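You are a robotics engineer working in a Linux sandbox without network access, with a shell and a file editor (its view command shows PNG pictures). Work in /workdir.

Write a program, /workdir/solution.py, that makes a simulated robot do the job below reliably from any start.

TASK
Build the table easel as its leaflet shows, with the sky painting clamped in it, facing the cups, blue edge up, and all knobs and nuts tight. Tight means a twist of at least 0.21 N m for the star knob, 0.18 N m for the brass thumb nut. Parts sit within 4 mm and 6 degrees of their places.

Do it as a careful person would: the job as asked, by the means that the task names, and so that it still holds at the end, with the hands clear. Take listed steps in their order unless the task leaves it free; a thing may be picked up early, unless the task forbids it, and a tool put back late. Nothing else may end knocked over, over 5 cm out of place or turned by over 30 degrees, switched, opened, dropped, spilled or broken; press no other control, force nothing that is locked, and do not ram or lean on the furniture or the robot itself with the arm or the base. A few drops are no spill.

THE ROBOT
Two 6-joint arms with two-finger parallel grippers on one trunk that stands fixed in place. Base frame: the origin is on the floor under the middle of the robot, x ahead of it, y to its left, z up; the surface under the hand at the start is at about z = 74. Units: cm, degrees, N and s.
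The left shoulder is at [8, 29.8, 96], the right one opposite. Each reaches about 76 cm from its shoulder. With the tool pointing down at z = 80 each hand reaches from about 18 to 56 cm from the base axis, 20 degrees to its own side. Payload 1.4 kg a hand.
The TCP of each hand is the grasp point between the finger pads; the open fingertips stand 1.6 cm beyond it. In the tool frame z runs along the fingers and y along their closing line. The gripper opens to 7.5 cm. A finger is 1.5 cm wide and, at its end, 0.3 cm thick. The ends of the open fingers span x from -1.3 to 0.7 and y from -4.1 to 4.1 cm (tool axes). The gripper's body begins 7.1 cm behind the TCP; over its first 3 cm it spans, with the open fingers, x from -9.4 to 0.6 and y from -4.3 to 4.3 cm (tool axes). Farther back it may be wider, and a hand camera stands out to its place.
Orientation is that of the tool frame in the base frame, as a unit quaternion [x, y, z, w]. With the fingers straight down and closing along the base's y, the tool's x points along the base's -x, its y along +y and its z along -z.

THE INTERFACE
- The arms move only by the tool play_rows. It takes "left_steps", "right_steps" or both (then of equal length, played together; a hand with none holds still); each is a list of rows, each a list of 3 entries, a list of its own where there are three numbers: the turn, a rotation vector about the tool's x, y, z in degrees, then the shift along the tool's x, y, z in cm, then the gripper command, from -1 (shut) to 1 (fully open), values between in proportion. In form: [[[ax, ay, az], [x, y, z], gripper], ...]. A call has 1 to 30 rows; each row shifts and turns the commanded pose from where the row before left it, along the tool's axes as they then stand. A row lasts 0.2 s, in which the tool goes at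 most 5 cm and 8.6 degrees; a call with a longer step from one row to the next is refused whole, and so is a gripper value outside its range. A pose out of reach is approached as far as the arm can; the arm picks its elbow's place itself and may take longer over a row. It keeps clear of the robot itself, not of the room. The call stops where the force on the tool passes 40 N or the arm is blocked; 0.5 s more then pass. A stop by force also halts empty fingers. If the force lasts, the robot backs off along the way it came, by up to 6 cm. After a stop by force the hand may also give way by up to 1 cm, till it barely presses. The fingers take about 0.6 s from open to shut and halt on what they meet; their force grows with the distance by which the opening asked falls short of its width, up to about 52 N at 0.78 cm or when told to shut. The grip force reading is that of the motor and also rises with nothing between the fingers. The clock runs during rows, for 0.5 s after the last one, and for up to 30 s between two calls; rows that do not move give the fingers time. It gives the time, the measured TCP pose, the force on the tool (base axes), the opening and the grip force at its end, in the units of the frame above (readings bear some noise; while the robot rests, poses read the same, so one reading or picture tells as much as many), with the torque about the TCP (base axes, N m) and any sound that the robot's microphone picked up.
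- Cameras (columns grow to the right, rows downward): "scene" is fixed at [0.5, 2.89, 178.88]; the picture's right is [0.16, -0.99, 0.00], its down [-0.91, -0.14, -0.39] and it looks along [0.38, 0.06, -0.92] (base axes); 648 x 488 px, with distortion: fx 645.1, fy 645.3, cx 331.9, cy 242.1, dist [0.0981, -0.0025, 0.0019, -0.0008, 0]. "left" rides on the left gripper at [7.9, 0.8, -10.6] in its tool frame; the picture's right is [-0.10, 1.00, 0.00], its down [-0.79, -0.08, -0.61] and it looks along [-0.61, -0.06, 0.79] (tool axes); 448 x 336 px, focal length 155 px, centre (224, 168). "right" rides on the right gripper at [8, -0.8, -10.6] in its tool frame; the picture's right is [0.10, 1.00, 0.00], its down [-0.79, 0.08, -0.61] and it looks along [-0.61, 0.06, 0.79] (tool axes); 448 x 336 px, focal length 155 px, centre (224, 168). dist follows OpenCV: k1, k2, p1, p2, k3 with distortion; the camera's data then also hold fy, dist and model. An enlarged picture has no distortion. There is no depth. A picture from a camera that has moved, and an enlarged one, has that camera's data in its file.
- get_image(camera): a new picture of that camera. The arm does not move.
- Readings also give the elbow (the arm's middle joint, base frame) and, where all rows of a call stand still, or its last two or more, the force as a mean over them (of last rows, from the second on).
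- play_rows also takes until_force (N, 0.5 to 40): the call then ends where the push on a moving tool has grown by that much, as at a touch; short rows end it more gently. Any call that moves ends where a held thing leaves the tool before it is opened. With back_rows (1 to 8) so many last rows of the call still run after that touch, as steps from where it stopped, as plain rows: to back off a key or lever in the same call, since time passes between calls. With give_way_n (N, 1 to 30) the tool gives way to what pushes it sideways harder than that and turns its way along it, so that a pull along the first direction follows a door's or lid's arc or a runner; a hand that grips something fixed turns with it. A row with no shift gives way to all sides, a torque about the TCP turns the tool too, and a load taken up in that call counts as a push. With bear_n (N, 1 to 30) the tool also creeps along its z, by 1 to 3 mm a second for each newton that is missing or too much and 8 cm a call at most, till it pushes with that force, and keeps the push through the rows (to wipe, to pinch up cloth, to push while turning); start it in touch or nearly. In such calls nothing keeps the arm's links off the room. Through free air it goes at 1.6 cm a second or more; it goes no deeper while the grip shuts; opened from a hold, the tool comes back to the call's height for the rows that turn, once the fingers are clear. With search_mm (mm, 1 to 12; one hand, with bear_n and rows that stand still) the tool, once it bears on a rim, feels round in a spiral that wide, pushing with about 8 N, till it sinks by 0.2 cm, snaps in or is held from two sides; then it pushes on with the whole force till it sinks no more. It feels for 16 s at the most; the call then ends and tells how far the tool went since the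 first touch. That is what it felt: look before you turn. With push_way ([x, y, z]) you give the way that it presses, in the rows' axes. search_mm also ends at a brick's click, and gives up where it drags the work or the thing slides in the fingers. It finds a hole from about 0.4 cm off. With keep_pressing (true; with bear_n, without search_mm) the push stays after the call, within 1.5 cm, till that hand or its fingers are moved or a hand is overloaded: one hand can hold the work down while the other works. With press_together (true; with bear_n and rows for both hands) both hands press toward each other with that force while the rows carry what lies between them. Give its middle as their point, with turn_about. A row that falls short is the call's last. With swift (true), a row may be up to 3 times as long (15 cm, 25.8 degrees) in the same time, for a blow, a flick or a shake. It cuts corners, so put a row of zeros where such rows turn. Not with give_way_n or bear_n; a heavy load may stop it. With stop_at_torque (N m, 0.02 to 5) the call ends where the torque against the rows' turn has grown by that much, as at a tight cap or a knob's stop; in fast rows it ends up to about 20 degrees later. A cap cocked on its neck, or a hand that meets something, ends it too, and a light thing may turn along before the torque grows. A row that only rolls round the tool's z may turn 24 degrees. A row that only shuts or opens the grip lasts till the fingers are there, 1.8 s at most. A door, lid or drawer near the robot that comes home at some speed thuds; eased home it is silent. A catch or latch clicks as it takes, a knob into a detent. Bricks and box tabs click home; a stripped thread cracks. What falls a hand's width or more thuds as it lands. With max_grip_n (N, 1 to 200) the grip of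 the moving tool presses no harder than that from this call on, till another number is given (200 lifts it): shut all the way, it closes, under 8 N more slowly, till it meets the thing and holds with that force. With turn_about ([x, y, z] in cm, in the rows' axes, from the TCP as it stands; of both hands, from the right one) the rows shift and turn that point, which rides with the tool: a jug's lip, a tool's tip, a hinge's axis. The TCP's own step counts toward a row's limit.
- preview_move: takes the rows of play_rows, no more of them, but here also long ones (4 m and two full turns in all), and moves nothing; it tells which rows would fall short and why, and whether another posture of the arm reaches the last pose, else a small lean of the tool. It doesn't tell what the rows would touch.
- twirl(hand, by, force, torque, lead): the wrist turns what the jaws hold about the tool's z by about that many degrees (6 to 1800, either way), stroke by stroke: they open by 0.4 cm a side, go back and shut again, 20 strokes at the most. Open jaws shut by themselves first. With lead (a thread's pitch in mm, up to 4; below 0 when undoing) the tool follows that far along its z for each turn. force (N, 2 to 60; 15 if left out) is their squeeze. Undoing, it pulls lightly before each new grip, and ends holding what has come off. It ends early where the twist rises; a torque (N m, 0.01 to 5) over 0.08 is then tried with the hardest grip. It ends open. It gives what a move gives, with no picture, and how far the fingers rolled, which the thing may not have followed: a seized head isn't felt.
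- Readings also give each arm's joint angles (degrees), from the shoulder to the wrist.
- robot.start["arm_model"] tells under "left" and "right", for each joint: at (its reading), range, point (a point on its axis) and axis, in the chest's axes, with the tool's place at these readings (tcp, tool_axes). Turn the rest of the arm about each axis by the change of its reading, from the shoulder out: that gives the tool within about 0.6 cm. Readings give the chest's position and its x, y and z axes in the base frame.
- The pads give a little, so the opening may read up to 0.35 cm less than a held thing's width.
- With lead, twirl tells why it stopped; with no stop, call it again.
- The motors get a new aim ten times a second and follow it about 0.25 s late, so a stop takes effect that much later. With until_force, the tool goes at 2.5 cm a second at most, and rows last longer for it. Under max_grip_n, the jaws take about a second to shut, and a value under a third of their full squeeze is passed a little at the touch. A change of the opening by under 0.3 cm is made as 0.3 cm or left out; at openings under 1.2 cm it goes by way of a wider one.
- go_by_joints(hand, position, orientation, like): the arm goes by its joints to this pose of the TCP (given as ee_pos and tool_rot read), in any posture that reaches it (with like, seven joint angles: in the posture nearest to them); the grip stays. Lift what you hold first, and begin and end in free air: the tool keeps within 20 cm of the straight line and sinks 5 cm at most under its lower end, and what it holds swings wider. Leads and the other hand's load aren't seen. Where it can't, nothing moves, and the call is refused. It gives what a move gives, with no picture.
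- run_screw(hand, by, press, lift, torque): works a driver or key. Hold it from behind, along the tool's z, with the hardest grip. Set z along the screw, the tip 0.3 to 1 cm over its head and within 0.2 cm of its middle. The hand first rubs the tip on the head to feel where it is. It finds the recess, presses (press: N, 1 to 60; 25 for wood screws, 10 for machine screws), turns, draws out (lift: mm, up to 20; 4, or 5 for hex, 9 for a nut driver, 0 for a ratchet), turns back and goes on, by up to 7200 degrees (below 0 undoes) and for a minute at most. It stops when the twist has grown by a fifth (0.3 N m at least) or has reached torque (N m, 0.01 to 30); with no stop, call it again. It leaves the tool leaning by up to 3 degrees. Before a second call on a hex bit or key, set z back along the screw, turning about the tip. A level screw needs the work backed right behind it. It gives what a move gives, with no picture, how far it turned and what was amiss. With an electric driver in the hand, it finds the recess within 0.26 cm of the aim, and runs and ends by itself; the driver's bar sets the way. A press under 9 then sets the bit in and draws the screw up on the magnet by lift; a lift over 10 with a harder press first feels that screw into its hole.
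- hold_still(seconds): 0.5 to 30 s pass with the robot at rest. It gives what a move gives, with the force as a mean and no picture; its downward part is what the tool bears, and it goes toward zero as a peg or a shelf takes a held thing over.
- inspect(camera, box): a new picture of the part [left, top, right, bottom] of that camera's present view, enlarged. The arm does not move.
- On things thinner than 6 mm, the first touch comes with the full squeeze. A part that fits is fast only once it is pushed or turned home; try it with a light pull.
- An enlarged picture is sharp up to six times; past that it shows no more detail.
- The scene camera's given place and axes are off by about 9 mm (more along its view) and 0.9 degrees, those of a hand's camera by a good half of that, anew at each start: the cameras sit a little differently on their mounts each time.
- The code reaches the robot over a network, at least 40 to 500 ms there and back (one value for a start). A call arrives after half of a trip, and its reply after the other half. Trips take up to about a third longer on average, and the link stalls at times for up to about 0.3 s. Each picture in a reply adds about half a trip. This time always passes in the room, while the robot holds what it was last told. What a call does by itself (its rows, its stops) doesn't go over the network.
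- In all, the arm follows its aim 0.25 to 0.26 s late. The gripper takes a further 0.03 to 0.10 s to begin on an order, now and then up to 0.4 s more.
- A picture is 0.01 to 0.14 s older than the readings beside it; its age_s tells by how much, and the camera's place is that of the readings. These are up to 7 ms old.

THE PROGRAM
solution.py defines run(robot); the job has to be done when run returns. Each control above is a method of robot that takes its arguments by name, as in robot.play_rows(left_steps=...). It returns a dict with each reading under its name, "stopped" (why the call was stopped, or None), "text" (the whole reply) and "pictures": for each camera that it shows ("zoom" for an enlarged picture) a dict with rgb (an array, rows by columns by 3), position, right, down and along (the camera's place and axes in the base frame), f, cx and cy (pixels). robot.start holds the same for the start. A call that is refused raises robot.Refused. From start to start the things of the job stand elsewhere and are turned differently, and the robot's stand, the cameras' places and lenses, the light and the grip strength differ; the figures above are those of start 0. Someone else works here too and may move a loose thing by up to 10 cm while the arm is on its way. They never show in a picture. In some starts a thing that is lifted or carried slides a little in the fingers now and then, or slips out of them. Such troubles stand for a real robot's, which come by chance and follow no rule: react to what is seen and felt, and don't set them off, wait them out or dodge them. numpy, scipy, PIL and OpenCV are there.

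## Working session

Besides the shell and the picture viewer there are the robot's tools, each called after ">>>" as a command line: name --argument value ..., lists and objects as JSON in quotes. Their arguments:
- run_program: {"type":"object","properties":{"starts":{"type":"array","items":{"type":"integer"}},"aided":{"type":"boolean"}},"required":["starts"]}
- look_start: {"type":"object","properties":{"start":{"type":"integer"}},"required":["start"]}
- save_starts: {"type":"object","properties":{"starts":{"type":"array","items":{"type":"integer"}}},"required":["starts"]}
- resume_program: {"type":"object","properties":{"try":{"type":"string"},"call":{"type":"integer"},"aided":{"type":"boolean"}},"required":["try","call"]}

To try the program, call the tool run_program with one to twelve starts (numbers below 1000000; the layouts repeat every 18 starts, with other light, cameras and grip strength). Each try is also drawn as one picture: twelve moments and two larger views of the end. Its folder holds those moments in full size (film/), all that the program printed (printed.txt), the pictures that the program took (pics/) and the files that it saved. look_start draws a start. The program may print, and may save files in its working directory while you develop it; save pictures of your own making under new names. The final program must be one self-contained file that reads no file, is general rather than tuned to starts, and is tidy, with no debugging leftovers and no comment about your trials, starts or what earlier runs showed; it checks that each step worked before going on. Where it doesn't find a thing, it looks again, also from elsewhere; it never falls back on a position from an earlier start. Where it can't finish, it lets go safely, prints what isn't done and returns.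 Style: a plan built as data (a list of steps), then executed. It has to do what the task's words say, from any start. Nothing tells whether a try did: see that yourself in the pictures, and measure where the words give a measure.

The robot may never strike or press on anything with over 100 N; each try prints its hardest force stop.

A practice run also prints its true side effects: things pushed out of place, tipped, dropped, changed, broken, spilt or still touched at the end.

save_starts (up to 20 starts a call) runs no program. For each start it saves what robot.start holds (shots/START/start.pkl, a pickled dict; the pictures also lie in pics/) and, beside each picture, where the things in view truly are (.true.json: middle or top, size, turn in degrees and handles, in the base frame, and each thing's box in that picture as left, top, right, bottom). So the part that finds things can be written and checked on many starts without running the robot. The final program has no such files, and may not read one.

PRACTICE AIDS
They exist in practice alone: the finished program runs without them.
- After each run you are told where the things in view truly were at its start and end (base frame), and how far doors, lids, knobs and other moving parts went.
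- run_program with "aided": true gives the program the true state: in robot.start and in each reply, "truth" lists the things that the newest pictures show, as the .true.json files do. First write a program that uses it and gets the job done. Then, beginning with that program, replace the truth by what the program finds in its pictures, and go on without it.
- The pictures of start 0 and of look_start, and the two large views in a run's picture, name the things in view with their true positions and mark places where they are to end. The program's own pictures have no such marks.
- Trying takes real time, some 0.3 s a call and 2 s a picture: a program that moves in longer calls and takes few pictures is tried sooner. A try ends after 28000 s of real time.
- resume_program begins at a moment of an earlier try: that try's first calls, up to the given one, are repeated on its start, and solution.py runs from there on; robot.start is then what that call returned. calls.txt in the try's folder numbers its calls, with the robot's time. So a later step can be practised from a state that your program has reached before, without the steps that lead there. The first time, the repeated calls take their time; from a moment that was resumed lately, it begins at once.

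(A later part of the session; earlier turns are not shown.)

View /workdir/runs/045_start183/film.png

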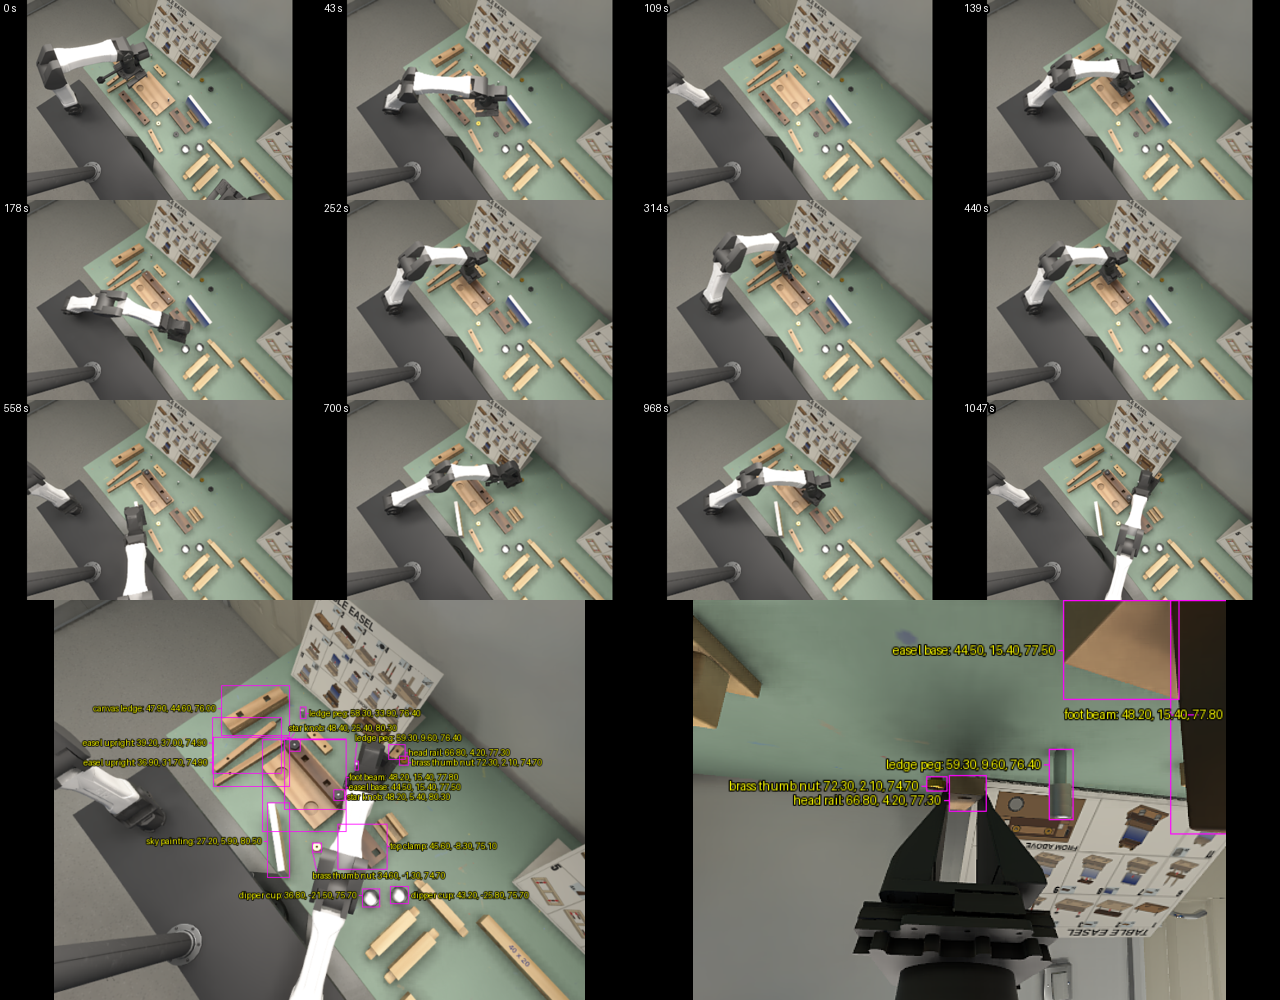

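```bash
cd /workdir; cat src/k_carry.py
```

```text
# ---------------------------------------------------------------- picking up, carrying and putting down

RELAY = {kind: 11.0 for kind in HANDLING} | {"peg": 15.0, "painting": 20.0}
HOOK, MIDWAY, ARMS_LENGTH, MARGINS = 0.45, 40.0, 64.5, (2.2, 1.0)
LAYINGS = {kind: [turn(Z, yaw) @ REST[kind] for yaw in range(0, 360 // len(handling.turns), 15)] for kind, handling in HANDLING.items()}
LAYINGS["upright"] = [turn(Z, yaw) @ REST["upright"] for yaw in range(0, 360, 15)]
LAYINGS["peg"] += [turn(Z, yaw) @ STANCES["peg"][1][1] for yaw in range(0, 360, 45)]
# The painting may be taken askew: the closing fingers turn it, holder and all, into line with themselves.
SKEWS = {"painting": (0, -10, 10, -18, 18)}
FIRM = Body("table", None, np.eye(4))
APRON = Shape().box(both(14), (-10, 8), (0, 30))


def close_up(part):
    """What to enlarge when looking at a part: nothing for a big one."""
    return reach_of(part) if is_small(part) else None


def ghost(kind, T):
    """A part where it is yet to come."""
    return Body(kind, SHAPES[kind], T, FIRM)


def any_hold(arms, kind):
    return {(arm, held): Option(0.0, arm, held, None) for arm in arms for held in HANDLING[kind].grasps}


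class Carrier(Scout):
    """Moves the parts about on the table."""

    def __init__(self, robot):
        super().__init__(robot)
        self.misses = collections.Counter()

    def fixed_things(self, but=()):
        return [thing for thing in self.things if not any(body in but or body.kind == "tool" for body in thing.chain())] + self.fixtures

    def ghosts(self, part, T):
        """A part with all that it bears, as they would stand with the part at T."""
        return [ghost(thing.kind, T @ inv(part.T) @ thing.T) for thing in self.things if part in thing.chain()]

    def loose(self, kind):
        return [thing for thing in self.things if thing.kind == kind and thing.parent is None]

    def picks(self, part, obstacles):
        """The ways to take hold of a part, or the one way in which it is held."""
        for arm in self.arms:
            if arm.load is part:
                return {(arm, arm.grasp): Option(0.0, arm, arm.grasp, None)}
        obstacles = [body for body in obstacles if part not in body.chain()]
        slide = [shift(overhang(part), 0, height) for height in (4.5, 0.4) if overhang(part)]
        if slide and clearance(apply(slide[1] @ part.T, part.shape.cloud(1.0)), [body for body in obstacles if body.kind in HANDLING], floor=0) < 0.3:
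            return {}
        offsets = np.array(slide + [over(part, lift[2, 3]) for lift in LIFT])
        found = [option._replace(cost=option.cost + abs(skew) / 2.5 + 2.5 * self.misses[part, key] ** 2) for skew in SKEWS.get(part.kind, (0,))
                 for key, option in options(self.arms, part.kind, part.T, offsets, obstacles, skew).items()]
        return {(option.arm, option.grasp): option for option in sorted(found, key=lambda option: -option.cost)}

    def free_spots(self, part, poses, obstacles, margin):
        """Which of the poses keep the part on the table and leave the margin between it and the obstacles."""
        P = ((poses[:, None, :3, :3] @ part.shape.cloud(2.0)[:, :, None])[..., 0] + poses[:, None, :3, 3]).reshape(-1, 3)
        return ((distances(P, obstacles) > margin) & self.clutter.bears(P)).reshape(len(poses), -1).all(1)

    def plan_relay(self, part, puts, now, then, spared=(), stand=None, margin=MARGINS[0]):
        """The cost, pick and put of a move on the table after which the part can be taken with a grasp of puts.

        It is to be out of the way of the spared options, and of the easel where that stands or is to stand."""
        now, then = ([body for body in bodies if body is self.holder or part not in body.chain()] for bodies in (now, then))
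        picks, best = self.picks(part, now), (math.inf, None, None)
        if not picks or not puts:
            return best
        spots = np.array([on_table(x, y, 0) @ T for x in range(21, 58, 3) for y in range(-39, 52, 3) for T in LAYINGS[part.kind]])
        eases = {key: key[1].cost + ease(*key, part.kind, spots, LIFT[::2]).min(1) for key in {**picks, **puts}}
        gives, takes = (np.array([option.cost + eases[key] for key, option in found.items()]) for found in (picks, puts))
        costs = gives.min(0) + takes.min(0) + np.linalg.norm(spots[:, :3, 3] - part.T[:3, 3], axis=1) / 40
        order = np.argsort(costs)[:np.isfinite(costs).sum()]
        if len(order):
            apron = Body("room", APRON, self.base.T if stand is None else stand)
            order = order[self.free_spots(part, spots[order], list({*now, *then, apron}), margin)]
        order = (k for k in order[:600] if all(option.room(self.ghosts(part, spots[k])) > 1.5 for option in spared))
        for k in itertools.islice(order, 80):
            if costs[k] > best[0] - 1:
                break
            give, take = list(picks)[gives[:, k].argmin()], list(puts)[takes[:, k].argmin()]
            put = best_turn(*give, part.kind, spots[k], LIFT, now)
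            cost = picks[give].cost + give[1].cost + put.cost + puts[take].cost + take[1].cost
            if cost < best[0]:
                best = min(best, (cost + best_turn(*take, part.kind, spots[k], LIFT, then).cost, picks[give], put), key=lambda item: item[0])
        return best

    def clasp(self, arm, part, held):
        for gap in [held.width - 0.9] * (held in BY_SOCKET) + [0]:
            self.open(arm, gap, max_grip_n=HANDLING[part.kind].squeeze)
            if abs(arm.gap - held.width + 0.1) > 0.45:
                self.open(arm, held.opening)
                self.withdraw(arm)
                raise Trouble("the fingers did not close on the %s" % part.kind)
        self.taken_from[part] = part.T
        part.parent, part.local, arm.load, arm.grasp = arm.tool, inv(held.pose), part, held
        self.doubt.reset(part, IN_HAND)
        if self.holder.parent is part:
            self.holder.attach(None)
            self.taken_from[part] = self.holder.local = shift(*part.T[:2, 3], TABLE + HOLDER_FLOOR) @ turn(Z, heading(part.T))

    def release(self, arm, parent, T, doubt):
        part = arm.load
        self.open(arm, min(arm.grasp.opening, arm.grasp.width + 1.3))
        arm.load, part.parent = None, parent
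        part.place(T)
        self.doubt.reset(part, doubt)

    def withdraw(self, arm, far=4.0):
        """Draw the open hand off along the freest line."""
        T, best = arm.tool.T, (-math.inf, None)
        for way in (Z, -T[:3, 2], unit(Z - T[:3, 2]), -unit(T[:3, 2] * (1, 1, 0))):
            qs = np.array([arm.joints_for(shift(*(way * d)) @ T, 1) for d in np.linspace(0, far, 5)[1:]])
            if slack(qs).min() > 0:
                rooms = [arm.room([q], arm.gap, self.obstacles(arm), floor=TABLE - 1) for q in qs]
                best = max(best, (min(rooms) + 0.2 * rooms[-1], tuple(way)))
        if best[1] is None or self.glide(arm, shift(*(far * np.array(best[1]))) @ T):
            raise Trouble("the %s hand can't draw back" % arm.side)

    def draw_off(self, arm, gap):
        """Draw the hand back till its fingers could go to this gap and meet nothing."""
        for _ in range(3):
            if min(arm.room([arm.q], width, self.obstacles(arm)) for width in np.linspace(arm.gap, gap, 4)) < 0.7:
                self.withdraw(arm, 2.5)

    def spread(self, arm, gap):
        """Make an arm ready for work, with the fingers set to this gap."""
        self.draw_off(arm, gap)
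        self.park(self.other(arm))
        before = arm.gap
        self.open(arm, gap)
        if abs(arm.gap - gap) > 0.5:
            self.open(arm, before)
            self.withdraw(arm)
            raise Trouble("something is in the %s fingers' way" % arm.side)

    def close_in(self, arm, goal, look, close, looks=2):
        """Bring the tool to the pose that goal() tells, till a look confirms it."""
        for _ in range(looks):
            self.settle(arm, goal(), close=close)
            look()
            far, angle = gap_between(arm.tool.T, goal())
            note("align", fmt(inv(goal()) @ arm.tool.T))
            if far < close and angle < 6 * close:
                return
        self.settle(arm, goal(), close=close)

    def eye_up(self, arm, part):
        """Look at a part that is to be picked up; one that seems to have been moved is to be sought properly."""
        before = part.T
        views = self.look(arm, close_up(part), part, afar=box_corners(*both(7, arm.tool.T[:3, 3])) if self.other(arm).watching else None)
        if gap_between(before, part.T)[0] > 1.2 or not (is_small(part) or part in self.unmoved or self.confirmed(views, part, True) > 0.62):
            raise Lost(part)

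    def pick(self, part, option):
        arm, held = option.arm, option.grasp
        if arm.load is part:
            return
        G = inv(part.T) @ option.pose @ held.pose
        try:
            self.spread(arm, held.opening + 1.2 * (part.kind in SKEWS))
            self.travel(arm, over(part, LIFT[0, 2, 3]) @ part.T @ G)
            if overhang(part) and (part.T @ G)[0, 3] < FRONT + 5:
                self.watch(arm, (part.T @ G)[:3, 3])
            self.eye_up(arm, part)
            above = np.clip(part.bounds()[1][2] + 0.4 - apply(part.T @ G, TIPS)[:, 2].min(), 1.4, 3.0)
            self.close_in(arm, lambda: over(part, above) @ part.T @ G, lambda: self.eye_up(arm, part), 0.18, 1 + (held in BY_SOCKET))
            if held in BY_SOCKET:
                self.feed(arm, lambda height: over(part, height) @ part.T @ G, above, 0, 12)
            else:
                self.settle(arm, part.T @ G, 0.6, 0.12, 0.65)
            slide = overhang(part)
            self.clasp(arm, part, held)
        except Trouble as trouble:
            self.misses[part, (arm, held)] += not isinstance(trouble, Lost)
            raise
        if slide:
            self.glide(arm, shift(slide + 0.2, 0, 0.4) @ arm.tool.T, 0.5)
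        self.glide(arm, LIFT[0] @ arm.tool.T)
        arm.travelled = True
        self.look(arm, close_up(part))
        self.park(self.other(arm))
        note("lifted", fmt(held.pose @ part.local))

    def feed(self, arm, goal, start, end, rows, wiggle=(0, 0, 0)):
        """Carry the held part, or the tool, from goal(start) to goal(end), trembling, and wiggled along its x and y and about its z."""
        steps, G = np.arange(1, rows + 1), inv(arm.load.local) if arm.load else np.eye(4)
        sizes = np.minimum(1, np.minimum(steps, rows - steps) / 3)
        asides = wiggle * sizes[:, None] * np.sin(steps[:, None] * np.pi / (3, 7, 4))
        aims = [self.reading_for(arm, goal(start + (end - start) * min(1, k / (rows - 2))) @ shift(x, y) @ turn(Z, yaw) @ G)
                for k, (x, y, yaw) in zip(steps, asides)]
        return self.play(arm, self.shaken(arm, aims, 0.8 * sizes))

    def put_down(self, arm, T):
        part = arm.load
        self.travel(arm, LIFT[0] @ T @ inv(part.local))
        self.close_in(arm, lambda: shift(z=1.0) @ T @ inv(part.local), lambda: self.look(arm, close_up(part)), 0.25)
        self.feed(arm, lambda height: shift(z=height) @ T, 1.0, -0.15, 8)
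        self.release(arm, None, T, LYING * (1.5, 0.3, 0.3))
        self.withdraw(arm)
        self.look(arm, close_up(part), part)

    def shift_part(self, part, pick, put):
        note("shift", part.kind, pick.arm.side, which(pick.grasp), fmt(put.pose))
        self.pick(part, pick)
        self.put_down(pick.arm, put.pose)

    def plan_stow(self, part, spared, stand=None, puts=None, ghosts=()):
        """The pick and put that take a part out of the way, to where it can be picked up again: for the puts, if it may be."""
        things = self.fixed_things()
        for wish, margin in itertools.product((puts, any_hold(self.arms, part.kind)), MARGINS):
            _, pick, put = self.plan_relay(part, wish, things, [*things, *ghosts], spared, stand, margin)
            if pick:
                break
        return pick, put

    def make_way(self, part, wish, site, base_too=False):
        """Stow, off the site, one of the fewest loose parts without which wish(obstacles) has options; tells whether it did."""
        def cheapest(but):
            return sorted(filter(None, wish(self.fixed_things(but + [part]))), key=lambda option: option.cost)[:2]

        blockers = [thing for thing in self.things if thing.parent is None and thing is not part and (base_too or thing is not self.base)]
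        found = cheapest(blockers)
        if not found:
            return False
        for other in sorted(blockers, key=lambda thing: -np.linalg.norm((thing.T - part.T)[:3, 3])):
            fewer = [thing for thing in blockers if thing is not other]
            still = cheapest(fewer)
            if still:
                blockers, found = fewer, still
        for other in blockers:
            pick, put = self.plan_stow(other, found, site)
            if pick:
                self.shift_part(other, pick, put)
                return True
        return False

    def touch(self, part, option, normal, moves):
        """Set shut fingertips on a part, and move them by the steps given."""
        arm, T = option.arm, option.pose
        note("touch", part.kind, arm.side, fmt(T), np.round(moves, 1).tolist())
        G, root = inv(part.T) @ T, part.chain()[-1]
        self.spread(arm, 0.0)
        self.travel(arm, hover(T, normal))
        self.look(arm, close_up(part), root)
        self.close_in(arm, lambda: shift(*(0.8 * normal)) @ part.T @ G, lambda: self.look(arm, close_up(part), root), 0.15, 1)
        T = part.T @ G
        for move in moves:
            self.glide(arm, shift(*move) @ T, 0.3)
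        self.glide(arm, hover(arm.tool.T, normal))

    def plan_drag(self, part, others):
        """How a fingertip over its edge can draw a part out from the stand, or in from afar: the options in turn, and the move."""
        lo, hi = part.bounds()
        top, behind = np.r_[(lo + hi)[:2] / 2, hi[2] - HOOK], np.arange(0, 15, 0.1)
        firm = [body for body in others if body is not self.fixtures[0]]
        for way in (turn(Z, 180 * (top[0] > MIDWAY) + angle)[:3, 0] for angle in (0, 15, -15, 30, -30) if part.kind != "painting"):
            for far in (3.5, 4.5, 6):
                poses = np.array([shift(*(way * far * s)) @ part.T for s in (0.6, 0.9, 1.0)])
                if self.free_spots(part, poses, firm, 0.4).all() and options(self.arms, part.kind, poses[1], LIFT, others):
                    edge = behind[part.shape.distance(apply(inv(part.T), top - behind[:, None] * way)) < 0.01].max()
                    move, points = (far + 1) * way, [top - (edge + past) * way for past in (0.8, 1.2)]
                    touch = best_touch(self.arms, points, Z, [0 * move, move], others, part, 0.1)
                    if touch:
                        return [touch, touch._replace(pose=shift(*move) @ touch.pose)], move
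                    break
        return [], None

    def plan_sweep(self, part, others):
        """How the side of the held rail can sweep a small part toward a shoulder: the options in turn, and the move."""
        def remoteness(move):
            return max(ARMS_LENGTH, min(np.linalg.norm((part.T[:3, 3] + move - shoulder(arm.side))[:2]) for arm in self.arms))

        moves = sorted((turn(Z, angle)[:3, 0] * far for angle in range(80, 286, 5) for far in (5, 7, 9, 11)),
                       key=lambda move: remoteness(move) + np.linalg.norm(move) / 20)
        for bar in self.loose("rail"):
            picks, rest = self.picks(bar, others + [part]), [body for body in others if body is not bar]
            # The map of the clutter errs on the safe side; to get a part away from it, the rail may start within its fringe.
            cramped = not self.free_spots(part, part.T[None], self.fixtures[1:], 3.4)[0]
            for start, gain in [(rest, 0.5)] + cramped * [([body for body in rest if body.kind != "clutter"], -0.5)]:
                for move, end in itertools.product([move for move in moves if remoteness(move) < remoteness(0) - gain], (-5.2, 5.2)):
                    offsets = np.array([LIFT[0], np.eye(4), shift(*(3.5 * unit(move))), shift(*(move + 0.4 * unit(move)))])
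                    T = on_table(*part.T[:2, 3], math.degrees(math.atan2(move[1], move[0])) + 90)
                    T = T @ shift(end, part.shape.corners[:, 0].max() + 1.6, 0.3)
                    if (self.free_spots(part, offsets[2:] @ part.T, others, 1.5).all() and self.free_spots(bar, T[None], start, 0.4).all()
                            and self.free_spots(bar, offsets[2:] @ T, rest, 0.4).all()):
                        _, pick, put = best_pair(picks, options(self.arms, "rail", T, offsets, rest))
                        if pick:
                            return [pick, put], offsets[-1, :3, 3]
        return [], None

    def sweep(self, part, pick, put, move):
        """Take the rail, sweep a part along with it, and lay the rail back."""
        def tool(offset):
            return shift(*offset) @ pose(put.pose[:3, :3], part.T[:3, 3] + beside) @ inv(bar.local)

        arm, bar, beside = pick.arm, self.loose("rail")[0], (put.pose - part.T)[:3, 3]
        note("sweep", part.kind, arm.side, which(pick.grasp), fmt(put.pose), move.round(1))
        self.pick(bar, pick)
        self.travel(arm, tool(3 * Z + 4 * unit(beside - (beside @ unit(move)) * unit(move))))
        self.look(arm, reach_of(part, 5), part)
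        self.close_in(arm, lambda: tool(1.7 * Z), lambda: self.look(arm, reach_of(part, 5), part), 0.15)
        self.settle(arm, tool(0 * Z), close=0.15)
        self.glide(arm, tool(move), 0.4)
        self.glide(arm, tool(0.93 * move + 4.5 * Z))
        self.shoved(part, move)
        self.put_down(arm, pick.pose)

    def shoved(self, part, move):
        part.local = shift(*(move - 0.6 * unit(move))) @ part.local
        self.doubt.reset(part, LYING * (8, 1.0, 1.0))

    def free_up(self, part, base_too=False):
        """Do something for a part that no hand can pick up: move another aside, or draw it over the table. Tells whether it did."""
        plan = self.plan_sweep if part.T[0, 3] > MIDWAY and is_small(part) else self.plan_drag
        site = on_table(*part.T[:2, 3], 90)
        steps, move = plan(part, self.fixed_things([part]))
        if not steps:
            return (self.make_way(part, lambda others: self.picks(part, others).values(), site, base_too)
                    or self.make_way(part, lambda others: plan(part, others)[0], site, base_too))
        if plan == self.plan_drag:
            self.touch(part, steps[0], Z, [0 * move, move])
            self.shoved(part, move)
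        else:
            self.sweep(part, *steps, move)
        self.find_again(part)
        return True
```

```bash
cd /workdir; grep -v study runs/045_start183/log.txt | awk '{split($2,a,"#"); if (a[2]>=432) print}' | cut -c1-330 | head -30; cat src/l_build.py
```

```text
1019 #432 lifted [0.04 0.02 0.05] [-0. -0. -0.]
1026 #433   play r 28  [57.8   1.96 78.61] F [-6.7, -5.9, 0.4] M [0.0, 0.03, 0.04] gap 2.32 
1031 #436   play r 16  [61.61  2.57 77.01] F [4.5, 2.7, -0.4] M [0.01, -0.03, -0.03] gap 2.32 
1034 #437   play r 10  [62.08  2.79 77.35] F [0.8, 0.2, 0.5] M [-0.04, 0.04, 0.03] gap 2.32 
1037 #438   play r 10  [61.77  2.62 77.04] F [5.9, 3.1, -1.6] M [-0.03, 0.02, -0.01] gap 2.32 
1037 #440 align [0.19 0.13 0.05] [0.  0.2 0.1]
1041 #441   play r 10  [61.66  2.35 76.66] F [-1.9, -0.7, -2.1] M [-0.04, -0.01, -0.04] gap 2.32 
1044 #442   play r 10  [62.    2.6  77.38] F [5.8, 3.8, -2.1] M [-0.01, 0.06, 0.01] gap 2.32 
1046 #443   play r 10  [61.91  2.69 77.79] F [-0.6, -0.1, 0.5] M [-0.02, 0.05, 0.0] gap 2.32 
1046 #443 TROUBLE gather the right hand falls short
1046 #443 STEP 7 face_easel  cpu 108 real 1063
1046 #443 Traceback (most recent call last):
1046 #443 END cpu 108 real 1064


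# ---------------------------------------------------------------- putting the easel together

# A seat: the part's pose in the base's axes, the way out, how far out the part first meets its mate, how far it is
# pushed at the first try, how far out it stays till it is screwed down, and the uprights that it hangs on.
Seat = collections.namedtuple("Seat", "kind pose way depth bite rest posts")
FOOT = BOARD + BEAM - SOCKET
PEG_Z = FOOT + CROSS_HOLE
LEDGE_Z = PEG_Z + 0.7
CANVAS_Z = LEDGE_Z + LEDGE
CLAMP_Z = CANVAS_Z + 12.3
RAIL_Z = FOOT + POST_TOP
TIP_Z = FOOT + POST_TIP
SEATS = {"foot beam": Seat("beam", shift(0, STUD_Y, BOARD), Z, STUD_TOP - BOARD, 0.8, 0, ()),
         "ledge": Seat("ledge", shift(0, STUD_Y - LEDGE_Y, LEDGE_Z), Z, TIP_Z - LEDGE_Z, 3.6, 0, (-1, 1)),
         "painting": Seat("painting", shift(0, STUD_Y - 1.85, CANVAS_Z), Z, 1.8, 0.8, 0, (-1, 1)),
         "top clamp": Seat("clamp", shift(0, STUD_Y - CLAMP_Y, CLAMP_Z), Z, TIP_Z - CLAMP_Z, 4.0, 0, (-1, 1)),
         "head rail": Seat("rail", shift(0, STUD_Y, RAIL_Z), Z, TIP_Z - RAIL_Z, 0.8, 0, (-1, 1))}
for hand, sign in (("left", -1), ("right", 1)):
    SEATS |= {hand + " knob": Seat("knob", shift(sign * STUD_X, STUD_Y, BOARD + BEAM), Z, STUD_TOP - BOARD - BEAM, 0.95, 0.75, ()),
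              hand + " upright": Seat("upright", shift(sign * POST_X, STUD_Y, FOOT), Z, SOCKET, 0.8, 0, ()),
              hand + " peg": Seat("peg", shift(sign * POST_X, STUD_Y + PEG_SHANK - 0.9, PEG_Z) @ turn(X, 90), -Y, PEG_SHANK, 0.8, 0, (sign,)),
              hand + " nut": Seat("nut", shift(sign * POST_X, STUD_Y, RAIL_Z + 1.2), Z, TIP_Z - RAIL_Z - 1.08, 0.72, 0.6, (sign,)),
              hand + " cup": Seat("cup", shift(sign * WELL_X, WELL_Y, BOARD - WELL_DEPTH), Z, WELL_DEPTH, 0.8, 0, ())}
POSTS = {-1: "left upright", 1: "right upright"}
# Where to try for the way in, toward the shoulder and sideways.
TRIALS = np.array([(0, 0), (0.1, 0), (0, 0), (0.03, 0.1), (0.03, -0.1), (-0.1, 0), (0.14, 0.1), (0.14, -0.1), (0.2, 0),
                   (-0.08, 0.12), (-0.08, -0.12), (0, 0.2), (0, -0.2), (-0.2, 0)])
MOUTH = {"knob": 3.0, "nut": 2.5, "peg": 2.5, "upright": 3.0, "cup": 3.5}
WIGGLES = {"peg": (0.25, 0.15, 0), "upright": (0.05, 0.05, 1.5)}
SINKS = {"upright": 2.0}
SHORT = {"upright": 0.18, "nut": 0.2}
STANDOFF = collections.defaultdict(lambda: np.zeros(3), painting=-2.5 * Y)
WATCHED = ("upright", "peg", "cup")
PRESS = {"ledge": [(x, -2.3, 3.97) for x in (0, -3, 3)], "clamp": [(0, CLAMP_Y, 2.3)], "cup": [apply(T, (2.1, 0, 3.4)) for T in ROUND[::2]]}
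HOPELESS = 80.0
TWIST = {"knob": 0.27, "nut": 0.25}
SWAYING = ("upright", "peg", "ledge", "painting", "clamp", "rail", "nut")


def along(seat, far):
    """How far a part may be off along its way into the seat."""
    return far * np.r_[0, 0, 0, seat.way][:, None]


def way_in(seat, base):
    """The offsets through which a part comes to its seat."""
    outs = np.outer(np.linspace(seat.depth + 1.2, seat.rest, 3 + int(seat.depth / 5)), seat.way)
    outs[0] += STANDOFF[seat.kind]
    return np.array([shift(*(base[:3, :3] @ out)) for out in outs])


class Builder(Carrier):
    """Sets the parts into their seats."""

    def __init__(self, robot):
        super().__init__(robot)
        self.seated = {}

    def site(self, seat, out=0.0):
        """Where the seat's part belongs when it is this far out of its seat, going by how its bearers truly stand."""
        T = shift(*(seat.way * out)) @ seat.pose
        if seat.kind == "upright":
            return self.base.T @ shift(*(self.seated["foot beam"].local - SEATS["foot beam"].pose)[:2, 3]) @ T
        height = min(T[2, 3] - FOOT, POST_TIP)
        posts = [(k, self.seated[POSTS[k]]) for k in seat.posts if POSTS[k] in self.seated]
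        if posts:
            off = np.array([apply(post.local, (0, 0, height)) - (k * POST_X, STUD_Y, FOOT + height) for k, post in posts])
            yaw = math.degrees((off[1, 1] - off[0, 1]) / (2 * POST_X)) if len(off) == 2 else wrap(heading(posts[0][1].local), 180)
            T = shift(*off.mean(0)) @ turn(Z, yaw, (np.mean(seat.posts) * POST_X, STUD_Y, 0)) @ T
        return self.base.T @ T

    def out_of(self, seat, part):
        return float((inv(self.base.T)[:3, :3] @ (part.T - self.site(seat))[:3, 3]) @ seat.way)

    def puts(self, seat, obstacles):
        return options(self.arms, seat.kind, self.site(seat), way_in(seat, self.base.T), obstacles)

    def fallen(self, part):
        if part not in self.seated.values():
            return super().fallen(part)
        part.attach(self.base)
        raise Trouble("the fingers slid off the %s" % part.kind)

    def look(self, *where, **how):
        views = super().look(*where, **how)
        for name in POSTS.values():
            if name in self.seated:
                self.seek(views, self.seated[name], play((1.5, 1.5, 0)), least=0.65)
        return views

    def jolt(self, size=1.0):
        """The easel may have slid, and its uprights swayed with all that they bear, under a touch."""
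        self.doubt.widen(self.base, size * LYING * (1.5, 0.4, 0.4))
        sway, size = {}, min(size, 1)
        for thing in self.seated.values():
            if thing.kind in SWAYING:
                height, post = thing.local[2, 3] - FOOT, thing.kind == "upright"
                sway[thing] = size * math.radians(0.7) * np.array([(1, 0), (0, post), (0, 0), (0, height), (-height, 0), (0, 0)])
                own = play((0.5, 0.5, 0.3)) * (0.3 if "top clamp" in self.seated else 1) if post else play((0.6, 0.3, 0.2), 0.03)
                self.doubt.widen(thing, size * own)
        self.doubt.widen_together(sway)

    # -- making room

    def fitting(self, seats):
        """For each seat, the tool poses of each grasp (in the base's axes) with which the hand has room on the easel."""
        ghosts, fits = self.ghosts(self.base, np.eye(4)), []
        for seat in seats:
            handling, fit = HANDLING[seat.kind], {}
            for held in handling.grasps:
                points, pad = self.arms[0].outline(held.opening)
                runs = way_in(seat, np.eye(4)) @ seat.pose @ handling.turns[:, None] @ held.pose
                fit[held] = runs[[clearance(np.vstack([apply(T, points) for T in run]), ghosts, np.tile(pad, len(run)), -0.6) > 0
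                                  for run in runs]][:, [0, -1]]
            fits.append({held: runs for held, runs in fit.items() if len(runs)})
            ghosts.append(ghost(seat.kind, seat.pose))
        return fits

    def plan_place(self, seats, stuck):
        """The pick and put that stand the easel best for the work that is left, and the puts of the loose parts in the way there."""
        parts = {kind: iter(self.loose(kind)) for kind in HANDLING}
        parts = [next(parts[seat.kind]) for seat in seats]
        picks = [self.picks(part, parts + self.fixtures) for part in parts]
        here, holds = self.base.T, self.picks(self.base, self.fixed_things())
        shut_in = [part for part in parts if not self.picks(part, self.fixed_things())]
        spots = np.array([on_table(x, y, yaw) for x in range(32, 45, 2) for y in range(-8, 27, 2) for yaw in range(-130, -49, 10)])
        spots = np.r_[[here], spots[self.free_spots(self.base, spots, self.fixtures, 1.5)]]
        crowd = np.array([~self.free_spots(self.base, spots, [part], 1.5) for part in parts]).T & (np.arange(len(spots)) > 0)[:, None]
        moves = 5 + crowd @ [RELAY[part.kind] + 30 * (not found) for part, found in zip(parts, picks)]
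        totals = moves + 2 * np.min([np.full(len(spots), np.inf)] + [ease(*key, "base", spots, LIFT)[:, 0] for key in holds], 0)
        totals[0] = moves[0] = 0
        awkward = 1.5 * np.maximum(0, spots[:, 0, 3] - 41) + 10 * np.maximum(0, -spots[:, 0, 0] - 0.2)
        totals, moves = totals + awkward, moves + awkward

        def fetching(seat, key, found, ghosts=()):
            free = key in found and (not ghosts or found[key].room(ghosts) > 0.5)
            handed_over = seat.kind in ("ledge", "upright") and not any(arm is key[0] for arm, _ in found)
            return key[1].cost + min(found[key].cost if free else math.inf, RELAY[seat.kind] + 20 * handed_over)

        for seat, found, fit in zip(seats, picks, self.fitting(seats)):
            totals += np.min([np.full(len(spots), HOPELESS)] + [fetching(seat, (arm, held), found) + strain(arm, spots[:, None, None] @ runs).min(1)
                                                                for arm in self.arms for held, runs in fit.items()], 0)
        best = (math.inf, (None, None), {})
        for _ in range(25):
            k = totals.argmin()
            if totals[k] > best[0] - 3:
                break
            ghosts, wishes = self.ghosts(self.base, spots[k]), {}
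            cut_off = [bool(k and found) and all(option.room(ghosts) < 0.5 for option in found.values()) for found in picks]
            blockers = list(itertools.compress(parts, crowd[k] | cut_off))
            others = [part for part in parts if part not in blockers]
            cost, *move = best_pair(holds, options(self.arms, "base", spots[k], LIFT, others + self.fixtures)) if k else (0, None, None)
            cost += moves[k] + sum(20 * (part in shut_in) + HOPELESS * (part in stuck) for part in blockers)
            for seat, part, found in zip(seats, parts, picks):
                if cost < best[0]:
                    others = [other for other in others if other is not part]
                    puts = options(self.arms, seat.kind, spots[k] @ seat.pose, way_in(seat, spots[k]), others + ghosts + self.fixtures)
                    cost += min([HOPELESS] + [put.cost + fetching(seat, key, found, ghosts) for key, put in puts.items()])
                    ghosts.append(ghost(seat.kind, spots[k] @ seat.pose))
                    wishes[part] = puts
            note("place", fmt(spots[k]), round(totals[k], 1), round(cost, 1), [part.kind for part in blockers])
            if cost < best[0] and all(part in shut_in or self.plan_stow(part, move, spots[k], ghosts=ghosts[:-len(seats)])[0]
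                                      for part in blockers):
                best = (cost, move, {part: wishes[part] for part in blockers})
            totals[np.r_[k == 0, np.abs(spots[1:] - spots[k])[:, :2].max(1) @ (10, 0, 0, 1) < 3]] = np.inf
        return best[1:]

    def gather(self):
        """Bring the parts that lie under the stand or too far off to where a hand can take them."""
        for part in self.parts:
            for _ in range(8):
                farther = Body(part.kind, part.shape, shift(0.7 * (part.T[0, 3] > MIDWAY and not is_small(part))) @ part.T)
                if part.parent or self.picks(farther, self.fixtures) or not self.free_up(part):
                    break

    def face_easel(self, names):
        """Stand the easel where the hands can get at these seats."""
        stuck = []
        for last in (False, False, False, True):
            move, blockers = self.plan_place([SEATS[name] for name in names], stuck)
            shut_in = [part for part in blockers if part not in stuck and not self.picks(part, self.fixed_things())]
            if last or not shut_in:
                break
            if not self.free_up(shut_in[0], True):
                stuck.append(shut_in[0])
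        for part, puts in blockers.items():
            pick, put = self.plan_stow(part, move, move[1].pose, puts, self.ghosts(self.base, move[1].pose))
            if pick:
                self.shift_part(part, pick, put)
            elif not self.free_spots(self.base, move[1].pose[None], [part], 0.5)[0]:
                raise Trouble("the %s can't be moved out of the easel's way" % part.kind)
        if move[0]:
            self.shift_part(self.base, *move)

    def lay_ready(self, names):
        """Lay out afresh those parts that could not go straight from where they lie into these seats."""
        parts, ghosts, used, spared = {kind: iter(self.loose(kind)) for kind in HANDLING}, [], [], []
        for seat in (SEATS[name] for name in names):
            part = next(parts[seat.kind])
            for _ in range(3):
                now, then = self.fixed_things(), self.fixed_things(used + [part]) + ghosts
                puts, later = self.puts(seat, then), self.picks(part, then)
                direct = best_pair(later, puts)[0]
                if direct < RELAY[seat.kind]:
                    break
                cost, pick, put = self.plan_relay(part, puts, now, then, spared)
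                if not (pick or later):
                    cost, pick, put = self.plan_relay(part, any_hold(self.arms, seat.kind), now, then, spared, margin=MARGINS[1])
                note("relay", seat.kind, round(direct, 1), round(cost, 1))
                if cost + RELAY[seat.kind] - 2 < direct:
                    self.shift_part(part, pick, put)
                if pick or later or not self.free_up(part):
                    break
            spared += [option for option in best_pair(self.picks(part, then), puts)[1:] if option]
            ghosts.append(ghost(seat.kind, self.site(seat)))
            used.append(part)

    def fetch(self, seat):
        """Take hold of a part in a way that will serve at the seat; returns the hold that it is to have there."""
        for _ in range(8):
            parts = [arm.load for arm in self.arms if arm.load] or self.loose(seat.kind)
            now, puts = self.fixed_things(), {part: self.puts(seat, self.fixed_things([part])) for part in parts}
            cost, pick, put, part = min((best_pair(self.picks(part, now), puts[part]) + (part,) for part in parts), key=lambda item: item[0])
            if pick and cost > RELAY[seat.kind] + 5:
                better, *move = self.plan_relay(part, puts[part], now, now)
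                if better + RELAY[seat.kind] < cost:
                    self.shift_part(part, *move)
                    continue
            if pick:
                note("choose", seat.kind, round(cost, 1), pick.arm.side, which(pick.grasp))
                self.pick(part, pick)
                return put
            if not any(self.bring_on(part, seat, puts[part]) for part in sorted(parts, key=lambda part: not self.picks(part, now))):
                break
        raise Trouble("no hand can bring the %s to its seat" % seat.kind)

    def bring_on(self, part, seat, puts):
        """Do something for a part that can't go straight from where it is to the seat; tells whether it did."""
        now = self.fixed_things()
        picks = self.picks(part, now)
        idle = {arm for arm, _ in puts} - {arm for arm, _ in picks}
        for wish, margin in itertools.product((puts, any_hold(idle, part.kind)), MARGINS):
            _, pick, put = self.plan_relay(part, wish, now, now, margin=margin)
            if pick:
                self.shift_part(part, pick, put)
                return True
        return (puts and not picks and self.free_up(part)
                or self.make_way(part, lambda others: best_pair(self.picks(part, others), self.puts(seat, others))[1:], None))

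    # -- fitting

    def insert(self, arm, seat, spin):
        """Bring the held part to its seat, find the way in and push it on till it may be let go."""
        part, wiggle = arm.load, WIGGLES.get(seat.kind)

        def goal(out):
            return self.site(seat, out) @ shift(*trial) @ spin @ turn(Y, tilt)

        def look(jolt=0.0):
            self.jolt(jolt)
            self.doubt.widen(part, jolt * play((0, 6 if seat.kind == "cup" else 1, 0), 0.02))
            mouth = box_corners(*both(MOUTH.get(seat.kind, 4.0), self.site(seat, seat.depth)[:3, 3]))
            near = seat.kind in MOUTH and self.other(arm).watching
            self.look(arm, mouth if seat.kind in MOUTH else None, self.base, afar=mouth if near else np.r_[mouth, reach_of(part, 1.5)])
            note("seen", round(self.out_of(seat, part), 2), fmt(inv(goal(0)) @ part.T), fmt(self.base.T))
            return self.out_of(seat, part)

        def enter():
            self.close_in(arm, lambda: goal(seat.depth + 0.35) @ inv(part.local), look, 0.1)
            self.feed(arm, goal, seat.depth + 0.35, inside, *((26, wiggle) if wiggle else (10 + int(3 * seat.bite),)))
            note("entry", trial, inside, self.out_of(seat, part), fmt(inv(goal(0)) @ part.T))
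            deep = look(1.0) < max(inside, seat.rest) + (0.45 if wiggle else 0.3)
            return deep and np.linalg.norm((inv(self.site(seat)) @ part.T)[:2, 3]) < (0.55 if is_small(part) else 0.8)

        def back_out(far):
            far = max(0, seat.depth + far - self.out_of(seat, part))
            self.glide(arm, shift(*(self.base.T[:3, :3] @ seat.way * far)) @ arm.tool.T, 0.6)

        trial, tilt, inside = TRIALS[0], 0.0, seat.depth - seat.bite
        # The wrist is soft: what it sets on a rim slides away from the shoulder, so some parts are aimed a little short.
        x, y = unit(apply(inv(self.site(seat)), shoulder(arm.side))[:2])
        trials = (TRIALS + (SHORT.get(seat.kind, 0), 0)) @ [(x, y), (-y, x)]
        self.park(self.other(arm))
        self.travel(arm, shift(*(self.base.T[:3, :3] @ STANDOFF[seat.kind])) @ goal(seat.depth + 1.2) @ inv(part.local))
        if seat.kind in WATCHED:
            self.watch(arm, self.site(seat, seat.depth)[:3, 3])
        look(0.3)
        try:
            if gap_between(part.T, goal(seat.depth + 1.2))[0] > 0.6:
                self.close_in(arm, lambda: goal(seat.depth + 1.2) @ inv(part.local), look, 0.3, 1)
            for trial in trials:
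                if enter():
                    break
                back_out(0.6)
                if not self.other(arm).watching:
                    self.watch(arm, self.site(seat, seat.depth)[:3, 3])
            else:
                raise Trouble("the %s does not go in" % part.kind)
        except Trouble:
            if arm.load:
                back_out(1.5)
            raise
        trial, out, stalls = TRIALS[0], self.out_of(seat, part), 0
        seen, last = out, SINKS.get(seat.kind, seat.rest)
        while out > last + 0.2 and stalls < {"peg": 8, "ledge": 5}.get(seat.kind, 3):
            stop = out - 1.3 if out > last + 1.6 else last - 0.2
            self.feed(arm, goal, out, stop, *((24, np.multiply(0.7, wiggle)) if wiggle else (8,)))
            note("down", round(stop, 2), fmt(inv(goal(0)) @ part.T))
            stalled = self.out_of(seat, part) > max(stop, last) + 0.45
            out, stalls = stop, stalls + (stalled or stop < last)
            if stalled and seat.kind == "ledge":
                # Pushed at one end, it binds on the uprights like a drawer; that end has to lag behind.
                tilt = -0.11 * arm.grasp.pose[0, 3]
                self.feed(arm, goal, stop, self.out_of(seat, part) + 0.7, 8)
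            if stalled or stop < last or stop < seen - 5 or seat.kind == "peg":
                out = seen = look(0.5)
                if stop < last and out < last + {"peg": 0.2, "clamp": 0.95, "upright": 0.5}.get(seat.kind, 0.35):
                    break

    def mount(self, name):
        """Fetch a part and leave it in the named seat."""
        seat = SEATS[name]
        if name not in self.seated:
            put = self.fetch(seat)
            arm, part = put.arm, put.arm.load
            spin = min(HANDLING[seat.kind].turns, key=lambda T: gap_between(self.site(seat) @ T, put.pose)[1])
            try:
                self.insert(arm, seat, spin)
            except Lost as lost:
                if lost.body is not part or np.linalg.norm((part.T - self.site(seat))[:2, 3]) > 1:
                    raise
                # It has slipped right over its seat, so it may have dropped home.
                arm.load = part
                part.place(self.site(seat, seat.rest))
            if seat.kind == "upright":
                self.release(arm, self.base, self.site(seat) @ spin, play(1, 0.03))
            else:
                tilts = (4, 4, 0) if seat.kind == "cup" else (1.2, 0.5, 0.5)
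                out = self.out_of(seat, part)
                out = seat.rest if out > 1.5 and seat.kind in ("ledge", "clamp") else out
                self.release(arm, self.base, self.site(seat, out) @ spin, play(tilts, (0.08, 0.08, 0.2)))
            self.jolt(0.5)
            self.seated[name] = part
            self.withdraw(arm)
            self.verify(arm, name)
            if seat.kind == "upright" and not self.bottomed(arm, part):
                self.poke(part, [(0, 0, POST_TIP)], Z, 0.15)
        self.snug(seat, self.seated[name])

    def verify(self, arm, name):
        """See that a part is in its seat, at need from a second side too; if it is not, it counts as loose again."""
        part = self.seated[name]
        for again in (False, True):
            if again:
                part.place(self.site(SEATS[name], SEATS[name].rest))
                self.doubt.widen(part, play(2, 0.2))
                self.watch(arm, part.T[:3, 3])
            views = self.look(arm, close_up(part), self.base, afar=reach_of(part, 3))
            self.seek(views, part, along(SEATS[name], 0.5), True)
            note("seated", name, fmt(inv(self.site(SEATS[name])) @ part.T), self.confirmed(views, part), self.confirmed(views, part, True), truths(self, part.kind))
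            if self.confirmed(views, part, not is_small(part)) > 0.45 - 0.07 * again:
                return
        del self.seated[name]
        raise Lost(self.fallen(part))

    def bottomed(self, arm, post):
        """Whether an upright's cross hole shows where it is when the foot stands on the socket's bottom."""
        hole = Body("hole", CROSS_RINGS, np.eye(4), post)
        share = self.supports([self.shoot(arm, reach_of(hole, 2))], [hole])[hole]
        note("hole", share)
        return share[0] > 0.35

    def poke(self, part, points, side, far):
        """Push a part on the easel at one of these points from the given side of the base; returns the arm that did it."""
        normal = self.base.T[:3, :3] @ side
        touch = best_touch(self.arms, apply(part.T, points), normal, [-far * normal], self.fixed_things([part]), part)
        if touch is None:
            raise Trouble("no finger can get at the %s" % part.kind)
        self.touch(part, touch, normal, [-far * normal])
        return touch.arm

    def snug(self, seat, part):
        """See that a part which has been let go sits at the bottom of its seat, and coax it there if it doesn't."""
        points = np.array(PRESS.get(seat.kind, [(0, 0, part.shape.corners[:, 2].max())]))
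        for trial in range(6):
            proud = (apply(inv(self.site(seat, seat.rest)) @ part.T, points) - points)[:, 2]
            if proud.max() < 0.27:
                return
            if seat.kind == "clamp" and trial % 3 != 2:
                arm = self.poke(self.seated["painting"], [(x, -0.9, z) for z in (9.5, 8) for x in (0, -4, 4)], -Y, 0.9 + 0.15 * trial)
            else:
                arm = self.poke(part, points[proud > 0.8 * proud.max()], seat.way, proud.max() + 0.15)
            self.doubt.widen(part, np.c_[along(seat, 0.3), play((4, 4, 0)) * (seat.kind == "cup")])
            self.jolt()
            self.seek(self.look(arm, close_up(part), self.base), part, along(seat, 0.5), True)
            note("snug", round(self.out_of(seat, part), 2), truths(self, seat.kind))
        raise Trouble("the %s does not sit in its place" % part.kind)

    # -- screwing down

    def best_stroke(self, seat, part):
        """The arm, grasp and range of turn that serve best for turning a knob or nut on its stud."""
        best, obstacles, angles = (0, None), self.fixed_things([part]), np.arange(0, 360, 10)
        for arm, held in itertools.product(self.arms, HANDLING[part.kind].grasps):
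            tools = np.array([[self.site(seat, out) @ turn(Z, angle) @ held.pose for out in (seat.rest + 2.2, 0.1)] for angle in angles])
            free = np.isfinite(strain(arm, tools))
            for k in np.flatnonzero(free):
                qs = np.array([arm.joints_for(T, 1) for T in tools[k]])
                free[k] = np.all(slack(qs) > (2, 7)) and arm.room(qs, held.opening, obstacles) > 0.1
            for first in range(len(angles)):
                n = len(list(itertools.takewhile(bool, np.roll(free, -first))))
                span = min(10 * (n - 1), 170)
                worth = span / (1 + 0.15 * held.cost) + n / 10
                if span >= 30 and worth > best[0]:
                    middle = angles[first] + 5 * (n - 1)
                    best = (worth, (arm, held, middle + span / 2, middle - span / 2))
        if best[1] is None:
            raise Trouble("no hand can turn the %s" % part.kind)
        return best[1]

    def swing(self, arm, seat, G, outs, angles, degrees, **options):
        """Swing the tool, which is at G in a part's axes, about the seat's stud; tells whether it was stopped."""
        steps = np.linspace(0, 1, 2 + int(abs(angles[1] - angles[0]) / 10))
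        aims = [self.reading_for(arm, self.site(seat, np.interp(s, (0, 0.15, 1), outs)) @ turn(Z, np.interp(s, (0, 1), angles)) @ G)
                for s in steps]
        return self.play(arm, paced([arm.aim] + aims, 3.0, degrees), swift=degrees > 8, **options)

    def tighten(self, name):
        """Screw a knob or nut down, stroke by stroke, till the twist has stopped the hand twice running."""
        seat, part = SEATS[name], self.seated[name]
        arm, held, start, end = self.best_stroke(seat, part)
        note("stroke", arm.side, fmt(held.pose), start, end)

        def ready(up=0.0):
            return self.site(seat, self.out_of(seat, part) + up) @ turn(Z, start) @ held.pose

        self.spread(arm, held.opening)
        self.travel(arm, ready(2.0))
        self.look(arm, reach_of(part, 2), self.base)
        self.close_in(arm, ready, lambda: self.look(arm, reach_of(part, 3), self.base, False), 0.15, 1)
        stops, turned = 0, 0.0
        for _ in range(int(3600 / (start - end)) + 6):
            out, before = self.out_of(seat, part), heading(self.base.T)
            near = out < 0.2 or turned > 1650
            self.clasp(arm, part, held)
            press, drop = (0.3 if near else 0.0), (start - end) / 3200
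            stopped = self.swing(arm, seat, held.pose, (out, out - press, out - press - drop), (start, end),
                                 3.0 if stops else 5.0 if near else 13.0, stop_at_torque=TWIST[seat.kind] + 0.1 * (not near))
            reached = end + wrap(heading(inv(self.site(seat)) @ part.T) - end - 120) + 120
            turned += start - reached
            out = max(0.0, out - (start - reached) / 3200)
            self.release(arm, self.base, self.site(seat, out), play(0, (0.02, 0.02, 0.06)))
            self.jolt(0.4)
            self.swing(arm, seat, held.pose, (out, out, out), (reached, start), 18.0)
            self.look(arm, reach_of(part, 3), self.base, False)
            dragged = wrap(before - heading(self.base.T))
            note("turned", round(turned), round(start - reached), "out %.2f" % self.out_of(seat, part), "dragged %.1f" % dragged,
                 stopped and stopped[:70], fmt(inv(ready()) @ arm.tool.T), fmt(self.base.T))
            low = self.out_of(seat, part) < 0.25
            if low and (dragged > 5 or stopped and stops and start - reached < 35):
                note("tight", name, truths(self, seat.kind))
                return self.withdraw(arm)
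            stops = stops + 1 if stopped and low else 0
            if gap_between(arm.tool.T, ready())[0] > 0.15:
                self.settle(arm, ready(), close=0.15)
        self.withdraw(arm)
        raise Trouble("the %s does not get tight" % name)

    # -- ending

    def stand_clear(self):
        """Put down whatever is still held, and take the hands away."""
        for arm in self.arms:
            if arm.load:
                pick, put = self.plan_stow(arm.load, [])
                if pick is None:
                    raise Trouble("there is no place to put the %s down" % arm.load.kind)
                self.put_down(arm, put.pose)
        for arm in self.arms:
            self.draw_off(arm, arm.gap)
            self.park(arm)
```

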